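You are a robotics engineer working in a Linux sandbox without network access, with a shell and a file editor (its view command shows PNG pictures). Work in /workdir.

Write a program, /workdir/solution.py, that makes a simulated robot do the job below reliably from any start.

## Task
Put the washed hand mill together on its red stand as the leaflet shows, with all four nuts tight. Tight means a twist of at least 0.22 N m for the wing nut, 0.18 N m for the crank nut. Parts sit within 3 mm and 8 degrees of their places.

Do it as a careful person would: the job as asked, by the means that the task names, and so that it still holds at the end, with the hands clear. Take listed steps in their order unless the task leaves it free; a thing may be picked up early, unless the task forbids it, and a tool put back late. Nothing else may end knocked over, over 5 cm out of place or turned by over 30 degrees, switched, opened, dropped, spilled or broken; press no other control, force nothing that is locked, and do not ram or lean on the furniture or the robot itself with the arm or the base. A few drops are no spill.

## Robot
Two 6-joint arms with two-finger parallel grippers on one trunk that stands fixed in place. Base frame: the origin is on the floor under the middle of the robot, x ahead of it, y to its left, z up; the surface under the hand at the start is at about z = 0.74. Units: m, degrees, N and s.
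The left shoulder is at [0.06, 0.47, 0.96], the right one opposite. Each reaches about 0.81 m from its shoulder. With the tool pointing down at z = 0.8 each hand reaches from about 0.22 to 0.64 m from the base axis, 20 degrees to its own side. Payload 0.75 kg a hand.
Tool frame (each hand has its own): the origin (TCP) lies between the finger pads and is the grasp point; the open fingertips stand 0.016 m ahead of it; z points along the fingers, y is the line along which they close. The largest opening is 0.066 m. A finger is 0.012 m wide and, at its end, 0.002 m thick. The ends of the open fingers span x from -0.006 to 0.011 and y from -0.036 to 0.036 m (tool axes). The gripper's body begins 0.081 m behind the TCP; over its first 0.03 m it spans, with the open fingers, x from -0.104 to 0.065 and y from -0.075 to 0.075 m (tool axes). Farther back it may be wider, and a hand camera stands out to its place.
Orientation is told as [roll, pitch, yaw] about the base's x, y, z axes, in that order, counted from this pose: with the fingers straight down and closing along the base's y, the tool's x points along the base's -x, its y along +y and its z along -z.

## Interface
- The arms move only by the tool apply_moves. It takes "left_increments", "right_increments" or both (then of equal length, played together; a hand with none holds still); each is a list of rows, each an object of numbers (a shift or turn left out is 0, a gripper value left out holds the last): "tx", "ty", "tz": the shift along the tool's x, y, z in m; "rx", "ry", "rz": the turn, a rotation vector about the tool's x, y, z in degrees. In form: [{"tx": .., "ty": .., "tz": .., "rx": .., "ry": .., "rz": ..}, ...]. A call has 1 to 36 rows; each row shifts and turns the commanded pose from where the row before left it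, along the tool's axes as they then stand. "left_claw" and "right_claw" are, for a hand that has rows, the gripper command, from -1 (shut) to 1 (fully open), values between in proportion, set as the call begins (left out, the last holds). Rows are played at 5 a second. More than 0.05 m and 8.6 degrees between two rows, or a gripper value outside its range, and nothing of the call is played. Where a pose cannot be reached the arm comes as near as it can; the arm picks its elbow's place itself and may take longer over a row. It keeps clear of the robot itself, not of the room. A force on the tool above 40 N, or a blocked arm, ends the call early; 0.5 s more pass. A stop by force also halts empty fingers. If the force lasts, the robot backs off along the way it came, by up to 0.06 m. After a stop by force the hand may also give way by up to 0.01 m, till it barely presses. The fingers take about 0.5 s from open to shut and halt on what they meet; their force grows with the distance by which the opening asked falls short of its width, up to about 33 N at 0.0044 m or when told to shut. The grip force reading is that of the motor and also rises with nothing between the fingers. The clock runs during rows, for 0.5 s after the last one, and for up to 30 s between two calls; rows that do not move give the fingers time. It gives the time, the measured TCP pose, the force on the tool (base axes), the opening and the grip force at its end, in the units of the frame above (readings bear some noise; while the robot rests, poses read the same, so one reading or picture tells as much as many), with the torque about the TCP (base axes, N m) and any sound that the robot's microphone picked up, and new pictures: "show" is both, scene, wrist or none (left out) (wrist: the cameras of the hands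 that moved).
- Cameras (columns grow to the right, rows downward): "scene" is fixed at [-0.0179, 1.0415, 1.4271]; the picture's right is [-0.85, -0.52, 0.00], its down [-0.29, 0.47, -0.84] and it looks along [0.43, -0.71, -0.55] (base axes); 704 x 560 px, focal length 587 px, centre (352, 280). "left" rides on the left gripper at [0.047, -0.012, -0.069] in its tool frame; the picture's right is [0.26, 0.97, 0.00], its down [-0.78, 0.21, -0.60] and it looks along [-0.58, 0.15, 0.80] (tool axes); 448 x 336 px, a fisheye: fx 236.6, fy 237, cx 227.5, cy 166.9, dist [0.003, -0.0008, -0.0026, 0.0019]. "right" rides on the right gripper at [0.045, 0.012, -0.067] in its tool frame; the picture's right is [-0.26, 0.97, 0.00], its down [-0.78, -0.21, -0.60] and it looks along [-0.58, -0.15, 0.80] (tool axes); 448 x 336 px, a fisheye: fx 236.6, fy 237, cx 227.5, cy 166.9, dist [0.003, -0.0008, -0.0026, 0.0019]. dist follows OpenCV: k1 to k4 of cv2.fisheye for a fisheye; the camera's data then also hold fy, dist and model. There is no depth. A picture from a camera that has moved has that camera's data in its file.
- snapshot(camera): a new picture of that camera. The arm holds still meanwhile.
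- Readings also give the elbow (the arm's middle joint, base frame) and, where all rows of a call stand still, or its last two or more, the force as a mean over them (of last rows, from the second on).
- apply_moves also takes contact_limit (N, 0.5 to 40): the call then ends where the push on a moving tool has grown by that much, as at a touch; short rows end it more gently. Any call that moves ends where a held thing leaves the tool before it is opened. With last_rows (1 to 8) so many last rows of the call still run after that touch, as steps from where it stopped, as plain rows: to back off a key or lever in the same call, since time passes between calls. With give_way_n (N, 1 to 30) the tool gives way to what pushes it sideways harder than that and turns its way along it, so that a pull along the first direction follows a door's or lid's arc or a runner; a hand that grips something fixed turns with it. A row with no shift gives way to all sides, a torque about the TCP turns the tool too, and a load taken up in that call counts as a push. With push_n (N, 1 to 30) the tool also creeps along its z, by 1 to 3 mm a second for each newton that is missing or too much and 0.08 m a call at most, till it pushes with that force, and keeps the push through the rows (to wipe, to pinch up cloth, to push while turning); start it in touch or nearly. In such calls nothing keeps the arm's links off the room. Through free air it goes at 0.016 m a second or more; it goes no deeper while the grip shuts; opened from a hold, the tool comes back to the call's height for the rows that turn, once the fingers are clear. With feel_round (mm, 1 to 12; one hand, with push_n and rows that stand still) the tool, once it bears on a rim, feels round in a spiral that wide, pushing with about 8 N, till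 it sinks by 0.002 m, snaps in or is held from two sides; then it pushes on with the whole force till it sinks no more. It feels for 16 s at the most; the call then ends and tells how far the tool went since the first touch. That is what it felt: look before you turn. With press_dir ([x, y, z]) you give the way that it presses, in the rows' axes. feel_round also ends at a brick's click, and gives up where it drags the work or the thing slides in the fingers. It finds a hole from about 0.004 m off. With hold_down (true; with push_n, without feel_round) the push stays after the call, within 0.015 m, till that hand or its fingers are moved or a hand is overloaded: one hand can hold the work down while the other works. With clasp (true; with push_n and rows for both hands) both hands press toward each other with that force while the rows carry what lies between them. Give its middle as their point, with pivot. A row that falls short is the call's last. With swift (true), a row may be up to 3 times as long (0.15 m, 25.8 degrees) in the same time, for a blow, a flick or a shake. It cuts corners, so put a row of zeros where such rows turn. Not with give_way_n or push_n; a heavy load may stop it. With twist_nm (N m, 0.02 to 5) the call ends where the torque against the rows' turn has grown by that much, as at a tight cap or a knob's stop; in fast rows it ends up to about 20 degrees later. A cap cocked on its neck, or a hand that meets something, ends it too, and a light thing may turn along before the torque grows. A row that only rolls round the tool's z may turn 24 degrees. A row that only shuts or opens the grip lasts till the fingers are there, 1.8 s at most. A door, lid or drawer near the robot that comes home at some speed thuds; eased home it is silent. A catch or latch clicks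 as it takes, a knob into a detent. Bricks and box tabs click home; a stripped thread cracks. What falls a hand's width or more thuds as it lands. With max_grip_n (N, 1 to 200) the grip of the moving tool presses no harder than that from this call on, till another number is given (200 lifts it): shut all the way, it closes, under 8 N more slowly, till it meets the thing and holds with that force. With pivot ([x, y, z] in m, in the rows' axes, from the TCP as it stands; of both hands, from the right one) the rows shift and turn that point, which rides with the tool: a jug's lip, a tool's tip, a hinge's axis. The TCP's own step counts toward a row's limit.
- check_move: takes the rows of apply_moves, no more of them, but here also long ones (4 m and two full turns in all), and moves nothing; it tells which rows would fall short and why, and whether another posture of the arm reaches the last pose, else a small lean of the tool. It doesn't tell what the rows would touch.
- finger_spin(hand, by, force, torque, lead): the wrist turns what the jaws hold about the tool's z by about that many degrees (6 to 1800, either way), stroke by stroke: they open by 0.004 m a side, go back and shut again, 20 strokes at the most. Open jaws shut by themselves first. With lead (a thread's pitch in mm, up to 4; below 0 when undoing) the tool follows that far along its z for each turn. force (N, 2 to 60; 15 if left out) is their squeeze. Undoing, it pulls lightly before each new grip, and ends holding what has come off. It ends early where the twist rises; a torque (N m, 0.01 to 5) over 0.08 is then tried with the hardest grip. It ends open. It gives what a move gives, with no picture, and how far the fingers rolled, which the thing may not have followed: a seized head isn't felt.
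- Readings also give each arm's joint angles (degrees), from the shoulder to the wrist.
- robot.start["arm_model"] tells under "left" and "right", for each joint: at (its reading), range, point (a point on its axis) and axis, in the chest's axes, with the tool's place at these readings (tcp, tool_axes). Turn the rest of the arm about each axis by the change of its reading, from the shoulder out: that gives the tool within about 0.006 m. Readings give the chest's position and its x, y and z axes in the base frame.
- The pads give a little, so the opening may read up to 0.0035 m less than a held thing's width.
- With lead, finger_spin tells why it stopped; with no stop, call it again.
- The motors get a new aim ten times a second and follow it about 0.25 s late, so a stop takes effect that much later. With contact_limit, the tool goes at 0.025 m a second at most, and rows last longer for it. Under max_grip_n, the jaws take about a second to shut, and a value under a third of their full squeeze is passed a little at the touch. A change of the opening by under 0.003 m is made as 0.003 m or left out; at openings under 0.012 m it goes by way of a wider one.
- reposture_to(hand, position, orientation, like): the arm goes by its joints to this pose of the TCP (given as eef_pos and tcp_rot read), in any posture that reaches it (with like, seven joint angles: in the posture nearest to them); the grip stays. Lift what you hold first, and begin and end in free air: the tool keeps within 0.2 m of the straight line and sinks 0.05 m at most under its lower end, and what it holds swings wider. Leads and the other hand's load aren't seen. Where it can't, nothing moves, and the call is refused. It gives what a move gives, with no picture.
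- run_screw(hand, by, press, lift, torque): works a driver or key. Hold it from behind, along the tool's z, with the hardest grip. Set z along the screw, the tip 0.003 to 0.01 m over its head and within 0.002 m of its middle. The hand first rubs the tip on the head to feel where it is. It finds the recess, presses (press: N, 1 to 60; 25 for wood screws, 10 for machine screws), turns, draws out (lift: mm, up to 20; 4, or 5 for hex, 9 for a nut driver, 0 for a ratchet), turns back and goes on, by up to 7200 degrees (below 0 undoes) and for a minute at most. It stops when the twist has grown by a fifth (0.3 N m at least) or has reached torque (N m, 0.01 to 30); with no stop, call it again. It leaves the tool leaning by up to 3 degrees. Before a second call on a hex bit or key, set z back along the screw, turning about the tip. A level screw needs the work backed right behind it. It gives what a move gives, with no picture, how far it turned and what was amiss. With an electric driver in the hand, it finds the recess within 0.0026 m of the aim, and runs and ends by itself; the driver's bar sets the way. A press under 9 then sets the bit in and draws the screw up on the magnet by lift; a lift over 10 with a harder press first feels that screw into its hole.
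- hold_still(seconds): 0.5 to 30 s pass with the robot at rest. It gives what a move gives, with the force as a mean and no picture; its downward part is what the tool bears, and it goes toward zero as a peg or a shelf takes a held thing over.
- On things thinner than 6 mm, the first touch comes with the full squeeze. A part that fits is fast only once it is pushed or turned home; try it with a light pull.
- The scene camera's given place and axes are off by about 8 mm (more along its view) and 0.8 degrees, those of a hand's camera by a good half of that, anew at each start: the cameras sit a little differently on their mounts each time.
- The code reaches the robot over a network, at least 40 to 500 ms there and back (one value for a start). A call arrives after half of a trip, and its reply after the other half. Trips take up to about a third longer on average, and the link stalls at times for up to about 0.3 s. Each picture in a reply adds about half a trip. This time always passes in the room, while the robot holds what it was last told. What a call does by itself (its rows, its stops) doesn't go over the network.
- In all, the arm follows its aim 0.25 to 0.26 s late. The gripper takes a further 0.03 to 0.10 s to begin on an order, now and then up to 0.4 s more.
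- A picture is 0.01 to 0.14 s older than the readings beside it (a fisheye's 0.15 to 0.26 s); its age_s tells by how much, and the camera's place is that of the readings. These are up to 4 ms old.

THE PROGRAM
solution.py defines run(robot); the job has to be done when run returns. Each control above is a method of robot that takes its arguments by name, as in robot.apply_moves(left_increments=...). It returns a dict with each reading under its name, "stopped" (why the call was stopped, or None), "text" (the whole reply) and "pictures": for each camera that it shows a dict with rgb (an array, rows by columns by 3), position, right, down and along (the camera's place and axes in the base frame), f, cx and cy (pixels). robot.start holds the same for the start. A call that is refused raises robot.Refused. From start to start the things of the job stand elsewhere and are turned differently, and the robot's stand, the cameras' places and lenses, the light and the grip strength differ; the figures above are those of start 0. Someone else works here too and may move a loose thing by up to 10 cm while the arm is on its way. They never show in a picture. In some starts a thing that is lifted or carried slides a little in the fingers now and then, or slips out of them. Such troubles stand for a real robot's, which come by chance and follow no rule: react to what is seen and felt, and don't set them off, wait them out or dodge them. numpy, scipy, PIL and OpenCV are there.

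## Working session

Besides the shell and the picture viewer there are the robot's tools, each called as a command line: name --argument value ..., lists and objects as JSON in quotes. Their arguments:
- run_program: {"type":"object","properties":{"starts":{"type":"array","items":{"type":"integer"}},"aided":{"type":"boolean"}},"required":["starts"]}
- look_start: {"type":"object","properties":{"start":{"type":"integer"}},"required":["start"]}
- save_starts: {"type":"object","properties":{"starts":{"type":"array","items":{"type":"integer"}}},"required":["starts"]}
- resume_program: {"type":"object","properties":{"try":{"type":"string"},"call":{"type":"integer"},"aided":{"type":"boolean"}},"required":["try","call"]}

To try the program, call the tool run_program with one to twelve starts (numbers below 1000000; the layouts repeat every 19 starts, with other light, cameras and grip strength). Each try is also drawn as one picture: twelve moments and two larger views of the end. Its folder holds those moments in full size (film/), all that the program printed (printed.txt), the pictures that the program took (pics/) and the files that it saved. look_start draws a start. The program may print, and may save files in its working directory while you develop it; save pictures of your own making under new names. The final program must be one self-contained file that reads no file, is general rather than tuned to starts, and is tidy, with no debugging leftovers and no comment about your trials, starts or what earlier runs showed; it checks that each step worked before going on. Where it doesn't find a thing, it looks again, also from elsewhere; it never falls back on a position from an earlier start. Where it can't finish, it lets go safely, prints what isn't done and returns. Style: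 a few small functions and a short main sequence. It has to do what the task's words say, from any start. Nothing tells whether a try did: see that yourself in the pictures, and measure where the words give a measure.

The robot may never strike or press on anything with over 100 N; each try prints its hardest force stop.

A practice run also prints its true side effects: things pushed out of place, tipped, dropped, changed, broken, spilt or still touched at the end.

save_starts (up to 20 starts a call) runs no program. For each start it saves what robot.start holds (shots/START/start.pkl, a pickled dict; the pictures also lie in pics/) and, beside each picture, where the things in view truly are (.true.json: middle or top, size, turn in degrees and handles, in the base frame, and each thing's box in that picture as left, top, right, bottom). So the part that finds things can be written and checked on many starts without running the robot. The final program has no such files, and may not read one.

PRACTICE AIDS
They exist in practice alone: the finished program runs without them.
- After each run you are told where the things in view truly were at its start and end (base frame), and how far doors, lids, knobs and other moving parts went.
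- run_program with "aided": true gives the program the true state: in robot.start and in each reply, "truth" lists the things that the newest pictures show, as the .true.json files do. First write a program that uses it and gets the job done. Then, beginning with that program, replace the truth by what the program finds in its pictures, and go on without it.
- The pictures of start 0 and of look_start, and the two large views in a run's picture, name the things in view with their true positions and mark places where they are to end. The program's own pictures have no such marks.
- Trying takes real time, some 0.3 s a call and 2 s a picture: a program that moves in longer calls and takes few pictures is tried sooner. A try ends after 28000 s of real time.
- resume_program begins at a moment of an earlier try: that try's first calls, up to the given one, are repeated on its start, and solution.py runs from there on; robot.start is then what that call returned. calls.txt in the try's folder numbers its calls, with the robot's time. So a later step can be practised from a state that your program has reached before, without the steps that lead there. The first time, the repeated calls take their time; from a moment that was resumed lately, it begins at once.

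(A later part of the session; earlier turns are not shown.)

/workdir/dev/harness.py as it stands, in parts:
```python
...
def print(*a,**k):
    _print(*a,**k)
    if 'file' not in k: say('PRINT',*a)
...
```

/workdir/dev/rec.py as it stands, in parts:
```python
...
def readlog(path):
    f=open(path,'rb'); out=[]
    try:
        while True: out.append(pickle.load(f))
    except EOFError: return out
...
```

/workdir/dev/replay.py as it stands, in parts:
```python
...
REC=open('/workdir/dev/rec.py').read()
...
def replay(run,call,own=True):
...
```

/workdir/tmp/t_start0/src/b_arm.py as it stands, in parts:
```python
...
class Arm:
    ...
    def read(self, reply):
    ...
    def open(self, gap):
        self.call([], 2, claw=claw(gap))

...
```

View /workdir/start0/pics/000_scene.png

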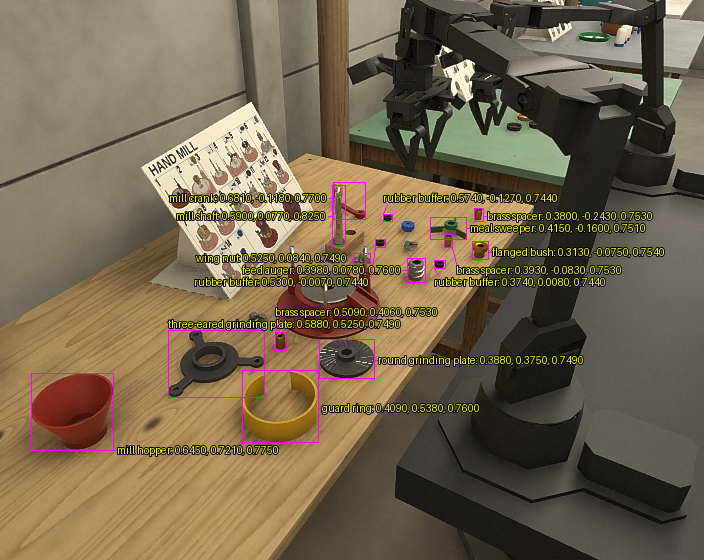

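```bash
cd /workdir && cat > tmp/r1.py <<'EOF'
exec(open('/workdir/dev/replay.py').read()); exec(REC)
def show(run,a,b):
    L=readlog(f'runs/{run}/log.pkl')
    for k in range(a,b+1):
        e=L[k]; R=e[1].get('left_increments',[]); r=e[2]
        print(k,len(R),'rz %.0f'%sum(w['rz'] for w in R),{x:(round(y,2) if isinstance(y,float) else y) for x,y in e[1].items() if 'incr' not in x},np.array(r['left_joint angles'])[[1,3,4,5,6]],np.array(r['left_force']),r['left_moment'][2],r['left_finger_gap'],[x[-90:] for x in r['text'].split('\n') if 'reach' in x or 'sound' in x or 'heard' in x])
show('021_start103',593,600); show('021_start103',552,560); show('021_start102',510,514)
EOF
python3 tmp/r1.py | cut -c1-230; awk -F'[][]' '$2>=392 && $2<=414' runs/021_start96/say.txt | cut -c1-130;  awk -F'[][]' '$2>=512 && $2<=545' runs/021_start105/say.txt | cut -c1-120 | grep -v peck
```

```text
593 3 rz -0 {} [ 49.7  49.6   1.   80.9 163.3] [ 3.3 -1.2 -1.1] -0.06 0.0168 []
594 1 rz 13 {} [ 49.7  49.6   1.1  81.  151.4] [ 0.7 -0.7  0.6] 0.15 0.0166 []
595 1 rz 9 {} [ 49.7  49.6   1.1  81.  142.4] [ 4.3 -1.8  3.7] 0.12 0.0166 []
596 1 rz 10 {} [ 49.6  49.8   1.1  80.8 132.9] [ 2.5 -1.9 -1.3] 0.11 0.0168 []
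597 1 rz 10 {} [ 49.6  49.8   1.1  80.8 126.1] [ 5.4 -3.   0. ] 0.72 0.0172 []
598 3 rz 0 {} [ 49.6  49.8   1.1  80.8 125.5] [ 3.8 -2.9  0.2] 0.59 0.0172 []
599 2 rz 0 {'left_claw': 0.45} [ 49.6  49.8   1.1  80.8 125.4] [-2.2  0.3  0.2] 0.01 0.048 [" 1 (row 1: the arm can't take that pose from this posture; short by 0.0 m and 4.0 degrees)"]
600 2 rz 0 {'left_claw': 0.82} [ 49.6  49.8   1.1  80.8 125.4] [-1.1  0.7  0.4] 0.02 0.0601 []
552 3 rz 0 {'max_grip_n': 200, 'left_claw': -1.0} [49.3 48.8  1.3 82.2 46.9] [ 3.9 -1.9  0.4] 0.01 0.0166 []
553 3 rz -0 {} [49.3 49.   1.3 82.5 47.1] [ 1.3 -0.5  2.9] 0.0 0.0159 []
554 13 rz 180 {'twist_nm': 0.2} [ 49.2  49.2   0.9  83.7 -22.9] [-8.5  4.6  0.2] 0.33 0.0099 []
555 12 rz -180 {'left_claw': 0.45} [ 49.2  48.7   1.9  80.3 150.5] [ 21.4 -21.4 -10.3] -0.83 0.0507 []
556 1 rz 0 {'show': 'wrist'} [ 49.2  48.7   1.9  80.2 150.7] [ 22.  -21.6 -10.3] -0.87 0.0507 []
557 11 rz -3 {} [ 48.5  49.    1.8  79.8 154.8] [ 22.1 -21.4 -10.1] -0.74 0.0501 []
558 8 rz -3 {} [ 48.6  48.9   1.7  79.8 155.8] [ 20.  -22.8  -8.5] -0.92 0.0501 []
559 9 rz -2 {} [ 48.6  48.8   1.6  79.6 155.7] [ 2.4 -1.1 -1. ] -0.14 0.0489 []
560 2 rz 0 {'left_claw': 0.85} [ 48.6  48.8   1.7  79.8 156.1] [-1.6  0.7 -0.6] -0.03 0.0608 []
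510 3 rz 0 {'max_grip_n': 200, 'left_claw': -1.0} [32.8 79.4 -1.2 70.2 32.5] [0.1 0.5 0.1] -0.05 0.0164 []
511 3 rz 0 {} [32.8 79.4 -1.2 70.2 32.5] [-0.7  0.8 -0.1] -0.03 0.0164 []
512 13 rz 180 {'twist_nm': 0.2} [ 32.8  79.4  -1.3  71.2 -20.2] [-2.5  0.6  3.8] 0.05 0.0143 []
513 11 rz -180 {'left_claw': 0.45} [ 33.   78.4  -0.6  67.6 150.8] [0.5 0.1 0. ] 0.01 0.0484 []
514 2 rz 0 {'left_claw': 0.83} [ 33.   78.4  -0.6  67.6 150.8] [ 0.5 -0.3  0.2] -0.01 0.0605 []
[394]    fit take wing nut 1 sup 0.54 [-1.0 0.1 0.0 -0.0 0.0 0.7]
[395]    glide settle [-7.2 4.5 -3.3] miss [1.5 0.0 -0.4] 0.2deg F [2.6 -6.5 -1.9]
[396]    glide take [-1.5 -0.0 -14.1] miss [0.6 -0.4 0.6] 0.5deg F [0.0 -0.2 0.3]
[397]    glide settle [-0.6 0.4 -2.1] miss [0.3 0.9 -0.4] 0.2deg F [-0.8 4.3 0.6]
[398]    shut 37.5 of 38.6 True
[399]    load wing nut sup 0.49* [0.7 0.6 -0.2 -0.4 -0.3 2.0] gap 37.5 true-est [166.4 137.7 -1.1] tilt 90 z 9
[400]    glide withdraw [0.0 0.0 30.0] miss [-0.3 -1.6 0.1] 0.4deg F [0.3 -0.6 -2.2]
[401]    load wing nut sup 0.57 [0.5 -0.0 -0.0 0.0 -1.5 -0.3] gap 37.5 true-est [166.9 139.4 -31.3] tilt 90 z 9
[404]    load wing nut sup 0.50 [0.0 -0.1 -0.1 0.0 0.3 0.6] gap 37.5 true-est [-49.2 -436.3 -21.0] tilt 90 z 9
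[405]    glide set_down [6.2 6.3 -14.3] miss [0.0 -2.8 -0.1] 0.6deg F [-3.1 0.1 1.3]
[406]    glide set_down [-0.0 2.8 -5.4] miss [0.1 -2.5 3.9] 0.5deg F [-4.9 -1.1 6.3]
[408]    glide withdraw [0.0 0.0 30.0] miss [0.0 -0.4 0.4] 0.2deg F [5.0 0.0 -2.3]
[410]    fit measure wing nut 2 sup 0.29 [0.0 -0.1 -0.3 0.0 -0.0 0.1]
[410] search wing nut [0.5 0.6 0.7]
[414] found wing nut (525,545,8 l0)
[512]    shut 16.9 of 16.8 True
[513]    load wing nut sup 0.44* [0.7 0.2 -3.0 0.2 -0.0 -1.3] gap 16.9 true-est [2.9 0.4 -1.9] tilt 0 z 12
[514]    glide withdraw [0.0 0.0 30.0] miss [-0.3 0.1 -1.7] 0.2deg F [2.3 -0.1 -3.0]
[515]    load wing nut sup 0.44* [0.1 0.0 -0.0 0.2 -0.8 0.1] gap 16.9 true-est [3.4 0.5 -2.5] tilt 0 z 40
[515] range 330
[517]    glide lower [0.3 -2.0 -10.0] miss [0.5 0.7 -1.2] 0.5deg F [-2.7 1.1 -0.5]
[518]    load wing nut sup 0.47* [-0.3 -0.0 -0.1 0.1 0.9 -0.2] gap 16.9 true-est [0.7 0.4 -2.4] tilt 1 z 126
[518]    fit see_mill buffer 1 sup 0.61 [-0.4 -0.8 0.1 0.0 -0.0 -0.0]
[519]    glide lower [-0.7 -1.6 -1.3] miss [-0.3 0.5 0.4] 0.1deg F [-2.6 1.7 0.3]
[520]    glide lower [0.3 -0.5 -7.4] miss [1.0 -0.2 3.0] 0.2deg F [-1.8 0.4 6.2]
[521]    glide lower [-1.0 0.2 -5.5] miss [1.3 -0.2 5.6] 0.2deg F [-2.4 2.1 9.6]
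[522]    glide lower [-1.3 0.2 6.4] miss [0.1 -0.1 -3.9] 0.2deg F [3.8 -1.4 -2.2]
[523]    load wing nut sup 0.47* [0.0 0.0 -0.0 0.2 -0.2 -0.4] gap 16.9 true-est [1.0 0.3 -2.6] tilt 0 z 123
[523]    fit see_mill buffer 1 sup 0.61 [-0.0 -0.0 0.0 0.0 -0.0 -0.0]
[524]    glide lower [-0.2 0.1 1.2] miss [0.6 -0.0 1.7] 0.3deg F [3.3 -1.8 -1.6]
[525]    glide lower [-0.6 0.0 -8.7] miss [1.0 -0.2 3.1] 0.4deg F [-2.9 1.2 4.3]
[526]    glide lower [-1.0 0.2 -5.6] miss [1.0 -0.1 5.5] 0.4deg F [-3.7 1.2 9.1]
[527]    glide lower [-1.0 0.1 6.5] miss [-1.2 0.3 -0.4] 0.3deg F [0.9 -0.8 -2.4]
[528]    load wing nut sup 0.48* [0.1 0.0 0.0 0.2 -0.4 -0.1] gap 16.9 true-est [1.0 1.1 -2.2] tilt 0 z 127
[528]    fit see_mill buffer 1 sup 0.62 [0.0 -0.1 0.0 0.0 -0.0 -0.0]
[529]    glide lower [1.0 -0.3 -2.1] miss [-0.2 -1.2 -0.2] 0.3deg F [4.1 -1.2 -1.1]
[530]    glide lower [0.2 1.2 -6.8] miss [0.6 -0.0 3.5] 0.5deg F [-2.6 1.1 6.0]
[531]    glide lower [-0.6 0.0 6.0] miss [0.6 0.2 1.4] 0.3deg F [2.0 -0.9 -1.7]
[532]    load wing nut sup 0.44* [0.3 0.1 0.0 0.1 -0.7 -0.4] gap 16.9 true-est [1.4 0.5 -2.7] tilt 0 z 128
[532]    fit see_mill buffer 1 sup 0.63 [0.1 0.1 -0.0 0.0 -0.0 -0.0]
[533]    glide lower [-0.2 0.2 -3.9] miss [0.5 -0.1 0.3] 0.2deg F [3.7 -1.6 -0.9]
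[534]    glide lower [-0.5 0.1 -7.3] miss [0.2 -0.1 3.5] 0.4deg F [-2.0 2.1 8.2]
[535]    glide lower [-0.7 0.1 6.0] miss [0.4 -0.2 -0.3] 0.2deg F [2.9 -0.8 -0.5]
[536]    load wing nut sup 0.46* [0.2 0.0 0.0 0.0 -0.5 -0.4] gap 16.9 true-est [1.5 0.7 -3.2] tilt 0 z 126
[536]    fit see_mill buffer 1 sup 0.62 [-0.2 -0.2 0.0 0.0 -0.0 -0.0]
[537]    glide lower [-1.2 0.6 -2.1] miss [0.5 -0.9 0.3] 0.3deg F [4.8 -2.1 -1.3]
[538]    glide lower [-0.5 0.9 -7.3] miss [0.9 -0.1 3.9] 0.5deg F [-2.6 0.4 6.0]
[539]    glide lower [-0.4 -0.3 5.6] miss [-0.1 0.4 -1.4] 0.1deg F [2.8 -1.7 -1.0]
[540]    load wing nut sup 0.43* [0.3 -0.0 0.1 -0.2 -0.5 -0.4] gap 16.7 true-est [1.9 -0.0 -2.9] tilt 1 z 125
[540]    fit see_mill buffer 1 sup 0.62 [0.3 0.1 0.0 0.0 -0.0 -0.0]
[541]    glide lower [0.2 -0.9 -1.0] miss [0.3 0.5 -1.4] 0.1deg F [4.1 -2.3 -0.5]
[542]    glide lower [-0.3 -0.5 -5.6] miss [0.7 0.5 3.7] 0.3deg F [-4.1 3.0 6.1]
[543]    glide lower [-0.8 0.2 5.8] miss [0.2 0.1 2.6] 0.3deg F [3.9 -0.8 -1.7]
[544]    load wing nut sup 0.41* [0.3 -0.1 0.1 -0.3 -0.9 -0.5] gap 16.7 true-est [1.4 0.2 -3.1] tilt 0 z 129
[544]    fit see_mill buffer 1 sup 0.62 [-0.0 0.2 0.1 0.0 -0.0 0.0]
[545]    glide lower [0.1 0.8 -5.0] miss [0.2 -0.7 0.1] 0.4deg F [4.0 -1.2 -0.6]
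```

```bash
cd /workdir && wc -l src/*.py
```

```text
   90 src/a_geometry.py
  183 src/b_arm.py
  169 src/c_view.py
  108 src/d_shape.py
   49 src/e_models.py
   71 src/f_fit.py
  190 src/g_find.py
  198 src/h_plan.py
  259 src/i_bench.py
  409 src/j_mill.py
 1726 total
```

```bash
cd /workdir && cat src/a_geometry.py src/b_arm.py
```

```text
"""Assembles the hand mill on its stand.

The arms first calibrate themselves on the grain of the table. Every part is then found and measured by
fitting the edges of its model to the hand cameras' pictures: on the table, in the fingers and in its place.
Poses are 4 x 4 matrices in the base frame, in metres; the models are drawn in millimetres.
"""
import itertools
from collections import namedtuple
from contextlib import contextmanager, suppress
from functools import lru_cache
from operator import itemgetter

import cv2
import numpy as np
from numpy.linalg import inv, norm
from scipy.spatial.transform import Rotation

TABLE = 0.74
MM = 0.001
DEG = np.pi / 180
UP = np.array([0.0, 0.0, 1.0])
cheapest = itemgetter(0)


class Trouble(Exception):
    """A step did not work as planned."""


class Blocked(Trouble):
    """A move was not begun because something is in its way."""


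class Missing(Exception):
    """Something that the job needs cannot be found."""


# ---------------------------------------------------------------- poses

def shift(x=0.0, y=0.0, z=0.0):
    pose = np.eye(4)
    pose[:3, 3] = x, y, z
    return pose


def turn(angle, axis=2):
    """A turn about the x, y or z axis, or one for each of many angles."""
    i, j = (axis + 1) % 3, (axis + 2) % 3
    pose = np.zeros(np.shape(angle) + (4, 4))
    pose[..., axis, axis] = pose[..., 3, 3] = 1
    pose[..., i, i] = pose[..., j, j] = np.cos(angle)
    pose[..., j, i] = np.sin(angle)
    pose[..., i, j] = -pose[..., j, i]
    return pose


def motion(step):
    """The pose of a shift and a rotation vector."""
    pose = shift(*step[:3])
    pose[:3, :3] = cv2.Rodrigues(np.array(step[3:], float))[0]
    return pose


def between(start, end):
    """The shift and rotation vector from one pose to another, in the axes of the first."""
    step = inv(start) @ end
    return np.r_[step[:3, 3], Rotation.from_matrix(step[:3, :3]).as_rotvec()]


def carry(pose, points):
    return np.asarray(points) @ pose[:3, :3].T + pose[:3, 3]


def heading(pose):
    return np.arctan2(pose[1, 0], pose[0, 0])


def lean(pose):
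    return np.arccos(np.clip(pose[2, 2], -1, 1))


def wrap(angle, period=2 * np.pi):
    return (angle + period / 2) % period - period / 2


def distance(a, b):
    return norm(a[:3, 3] - b[:3, 3])


def unit(vectors):
    return vectors / (norm(vectors, axis=-1, keepdims=True) + 1e-15)


# ---------------------------------------------------------------- arms

ELBOW, FOREARM, HAND = (0.05955, 0.0, 0.3), 0.3, 0.1997
LIMITS = np.radians([(-100, -60, 21, -110, 8, -170), (100, 69.5, 165, 110, 121, 170)])
SLACK = np.radians([0.1, 0.8, 0.35, 0.17, 0.08, 0.08])
SAG = np.radians([0.0, 0.45, 0.35, 0.0, -0.6, 0.0])
JITTER = np.radians([0.1, 0.2, 0.25, 0.14, 0.2, 0.17])
STIFFNESS = np.array([43, 265, 227, 78, 37, 10.4])
ERROR_SPREAD = np.r_[[1.5 * DEG] * 6, [8 * MM] * 3, [0.5 * DEG] * 3, [2 * MM] * 3, [0.3 * DEG] * 2]
OPENING, TIP = 66 * MM, 16 * MM
ROLL = np.eye(6)[5]


def chain(q):
    """The tool's pose in the shoulder's frame, for one set of joint angles or for many."""
    a = np.moveaxis(q, -1, 0)
    return (turn(a[0]) @ turn(a[1], 1) @ shift(*ELBOW) @ turn(a[2], 1) @ shift(z=FOREARM)
            @ turn(a[3]) @ turn(a[4], 1) @ turn(a[5]) @ shift(z=HAND))


def unchain(pose):
    """The joint angles for tool poses in the shoulder's frame; not numbers where a pose is too far."""
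    x, y, z = np.moveaxis(pose[..., :3, 3] - HAND * pose[..., :3, 2], -1, 0)
    upper, crook, pan = norm(ELBOW), np.arctan2(ELBOW[0], ELBOW[2]), np.arctan2(y, x)
    with np.errstate(invalid='ignore'):
        bend = np.arccos((x * x + y * y + z * z - upper ** 2 - FOREARM ** 2) / (2 * upper * FOREARM))
    pitch = np.arctan2(np.hypot(x, y), z) - np.arctan2(FOREARM * np.sin(bend), upper + FOREARM * np.cos(bend))
    wrist = turn(-pitch - bend, 1) @ turn(-pan) @ pose
    return np.stack([pan, pitch - crook, bend + crook, np.arctan2(wrist[..., 1, 2], wrist[..., 0, 2]),
                     np.arccos(np.clip(wrist[..., 2, 2], -1, 1)),
                     np.arctan2(wrist[..., 2, 1], -wrist[..., 2, 0])], -1)


def reachable(q):
    return np.all((q > LIMITS[0]) & (q < LIMITS[1]), axis=-1)


def claw(gap):
    return min(2 * gap / OPENING - 1, 1)


def picture_pose(picture):
    pose = shift(*picture['position'])
    pose[:3, :3] = Rotation.from_matrix(np.c_[picture['right'], picture['down'], picture['along']]).as_matrix()
    return pose


class Arm:
    """One arm. `error` holds what calibration finds: joint offsets, the camera's mount, the shoulder's place.
    `lead` holds how far each joint's order must run ahead of it: against its weight, and against friction.
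    `load` is the thing in its fingers, taken from `source` with `grip`; `hold` is the tool's pose in the load's frame."""

    def __init__(self, robot, side):
        self.robot, self.side = robot, side
        self.outward = 1 if side == 'left' else -1
        self.shoulder = shift(0.06, 0.47 * self.outward, 0.96)
        self.error = np.zeros(len(ERROR_SPREAD))
        self.load = self.grip = self.hold = self.source = self.wood = None
        self.lead, self.doubt = np.c_[-SAG, SLACK], JITTER[:, None, None] ** 2 * np.diag([9, 0.1])
        self.read(robot.start)
        self.order = self.q - SAG
        self.mount = inv(self.shoulder @ chain(self.q)) @ picture_pose(robot.start['pictures'][side])

    def read(self, reply):
        pose = shift(*reply[self.side + '_eef_pos'])
        pose[:3, :3] = Rotation.from_euler('xyz', reply[self.side + '_tcp_rot'], degrees=True).as_matrix()
        angles = np.delete(np.radians(reply[self.side + '_joint angles']), 2)
        angles[[0, 3, 5]] *= -self.outward
        self.q = self.blend(angles, pose @ turn(np.pi, 1))
        self.gap = reply[self.side + '_finger_gap']
        self.reply = reply

    def blend(self, q, pose):
        """The joint angles that agree best with both the angles and the tool pose as read."""
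        here, weight = chain(q), np.array([3, 3, 3, 1, 1, 1])
        slope = np.array([between(here, there) for there in chain(q + 1e-5 * np.eye(6))]) * weight / 1e-5
        miss = between(self.shoulder @ here, pose) * weight
        return q + np.linalg.solve(slope @ slope.T + np.eye(6), slope @ miss)

    def base(self, error):
        return self.shoulder @ motion(np.r_[error[12:], 0])

    def tool(self, q=None):
        """Where the tool truly is."""
        return self.base(self.error) @ chain((self.q if q is None else q) + self.error[:6])

    def camera(self, q, error):
        return self.base(error) @ chain(q + error[:6]) @ self.mount @ motion(error[6:12])

    def joints(self, pose):
        return unchain(inv(self.base(self.error)) @ pose) - self.error[:6]

    def bearing(self, point):
        return np.arctan2(point[1] - self.shoulder[1, 3], point[0] - self.shoulder[0, 3])

    def call(self, orders, rest=0, claw=None, **options):
        """Plays joint orders as rows, then some rows at rest."""
        poses = chain(np.array([self.order, *orders]))
        steps = [between(a, b) / np.repeat([1, DEG], 3) for a, b in zip(poses, poses[1:])] + [np.zeros(6)] * rest
        rows = [dict(zip(('tx', 'ty', 'tz', 'rx', 'ry', 'rz'), step.tolist())) for step in steps]
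        if claw is not None:
            options[self.side + '_claw'] = float(claw)
        self.order = orders[-1] if len(orders) else self.order
        for first in range(0, len(rows), 36):
            wanted = {k: v for k, v in options.items() if k != 'show' or first + 36 >= len(rows)}
            self.read(self.robot.apply_moves(**{self.side + '_increments': rows[first:first + 36]}, **wanted))
            if self.reply['stopped'] or 'out of reach' in self.reply['text']:
                self.order = self.q.copy()
                raise Trouble(f"the {self.side} arm was stopped ({self.reply['stopped'] or 'out of reach'})")

    def follow(self, path, pace=40 * MM, rest=1, free=True, **options):
        """Goes through joint postures, with at most `pace` a row. In free air it learns the leads."""
        orders, last, order, side = [], self.q, self.order, np.zeros(6)
        for q in path:
            side = np.where(abs(q - last) > 0.03 * DEG, np.sign(q - last), side)
            aim = q + self.lead[:, 0] + side * self.lead[:, 1]
            probe = chain(np.linspace(order, aim, 9))
            steps = np.array([between(a, b) for a, b in zip(probe, probe[1:])]) * 8
            rows = max(norm(steps[:, :3], axis=1).max() / pace, norm(steps[:, 3:], axis=1).max() / (8 * DEG))
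            orders += list(np.linspace(order, aim, int(rows) + 2)[1:])
            last, order = q, aim
        way = abs(last - self.q)[:5].max() / DEG
        self.doubt += JITTER[:, None, None] ** 2 * np.diag([0.25 + way / 8, 0.02 + way / 200]) ** 2
        self.call(orders, rest, **options)
        if free:
            self.learn(np.c_[np.ones(6), side], last - self.q)

    def learn(self, share, miss):
        """A Kalman step for each joint's two leads."""
        pull = np.einsum('nij,nj->ni', self.doubt, share)
        gain = pull / ((pull * share).sum(1) + JITTER ** 2 * np.where(share[:, 1], 1, 2))[:, None]
        self.lead, self.doubt = self.lead + gain * miss[:, None], self.doubt - gain[..., None] * pull[:, None]
        self.lead[:, 1] = np.clip(self.lead[:, 1], 0.5 * SLACK, 2.5 * SLACK)

    def glide(self, pose, pace=6 * MM, **options):
        """Goes to a pose along a straight line."""
        here = self.tool()
        step = between(here, pose)
        count = int(max(norm(step[:3]) / (10 * MM), norm(step[3:]) / (6 * DEG))) + 1
        path = self.joints(np.array([here @ motion(step * (k + 1) / count) for k in range(count)]))
        if not reachable(path).all():
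            raise Trouble(f'the {self.side} arm cannot reach that far')
        self.follow(path, pace, **options)

    def settle(self, pose, level, upright, tries=5):
        """Goes to a pose until the fingertips are within these distances of their place."""
        for _ in range(tries):
            miss = carry(self.tool(), TIP * UP) - carry(pose, TIP * UP)
            if norm(miss[:2]) < level and abs(miss[2]) < upright:
                return
            self.glide(pose)

    def roll(self, angle, wait=0, pace=20 * DEG, **options):
        """Turns the last joint alone, after some rows at rest."""
        shares = np.r_[np.zeros(wait), np.linspace(0, 1, int(abs(angle) / pace) + 2)[1:]]
        self.call(self.order + shares[:, None] * angle * ROLL, **options)

    @contextmanager
    def pressing(self, force):
        """Lets the soft joints press with a force on what the fingers hold."""
        levers = (self.tool(self.q + 1e-5 * np.eye(6)) - self.tool())[:, :3, 3] / 1e-5
        offset, shares = levers @ force / STIFFNESS, np.array([[0.3], [0.7], [1.0]])
        self.call(self.order + shares * offset)
        yield
        self.call(self.order - shares * offset)

    def twist(self):
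        """The torque against a forward roll."""
        return -self.tool()[:3, 2] @ self.reply[self.side + '_moment']

    def open(self, gap):
        self.call([], 2, claw=claw(gap))

    def shut(self, grip):
        """Shuts the fingers, and tells whether they have met something as wide as the grip."""
        self.call([], 3, claw=-1, max_grip_n=grip.squeeze)
        return max(grip.width - 5 * MM, 0.5 * MM) < self.gap < grip.width + 3 * MM

    def look(self):
        self.call([], 1, show='wrist')
        return View(self)
```

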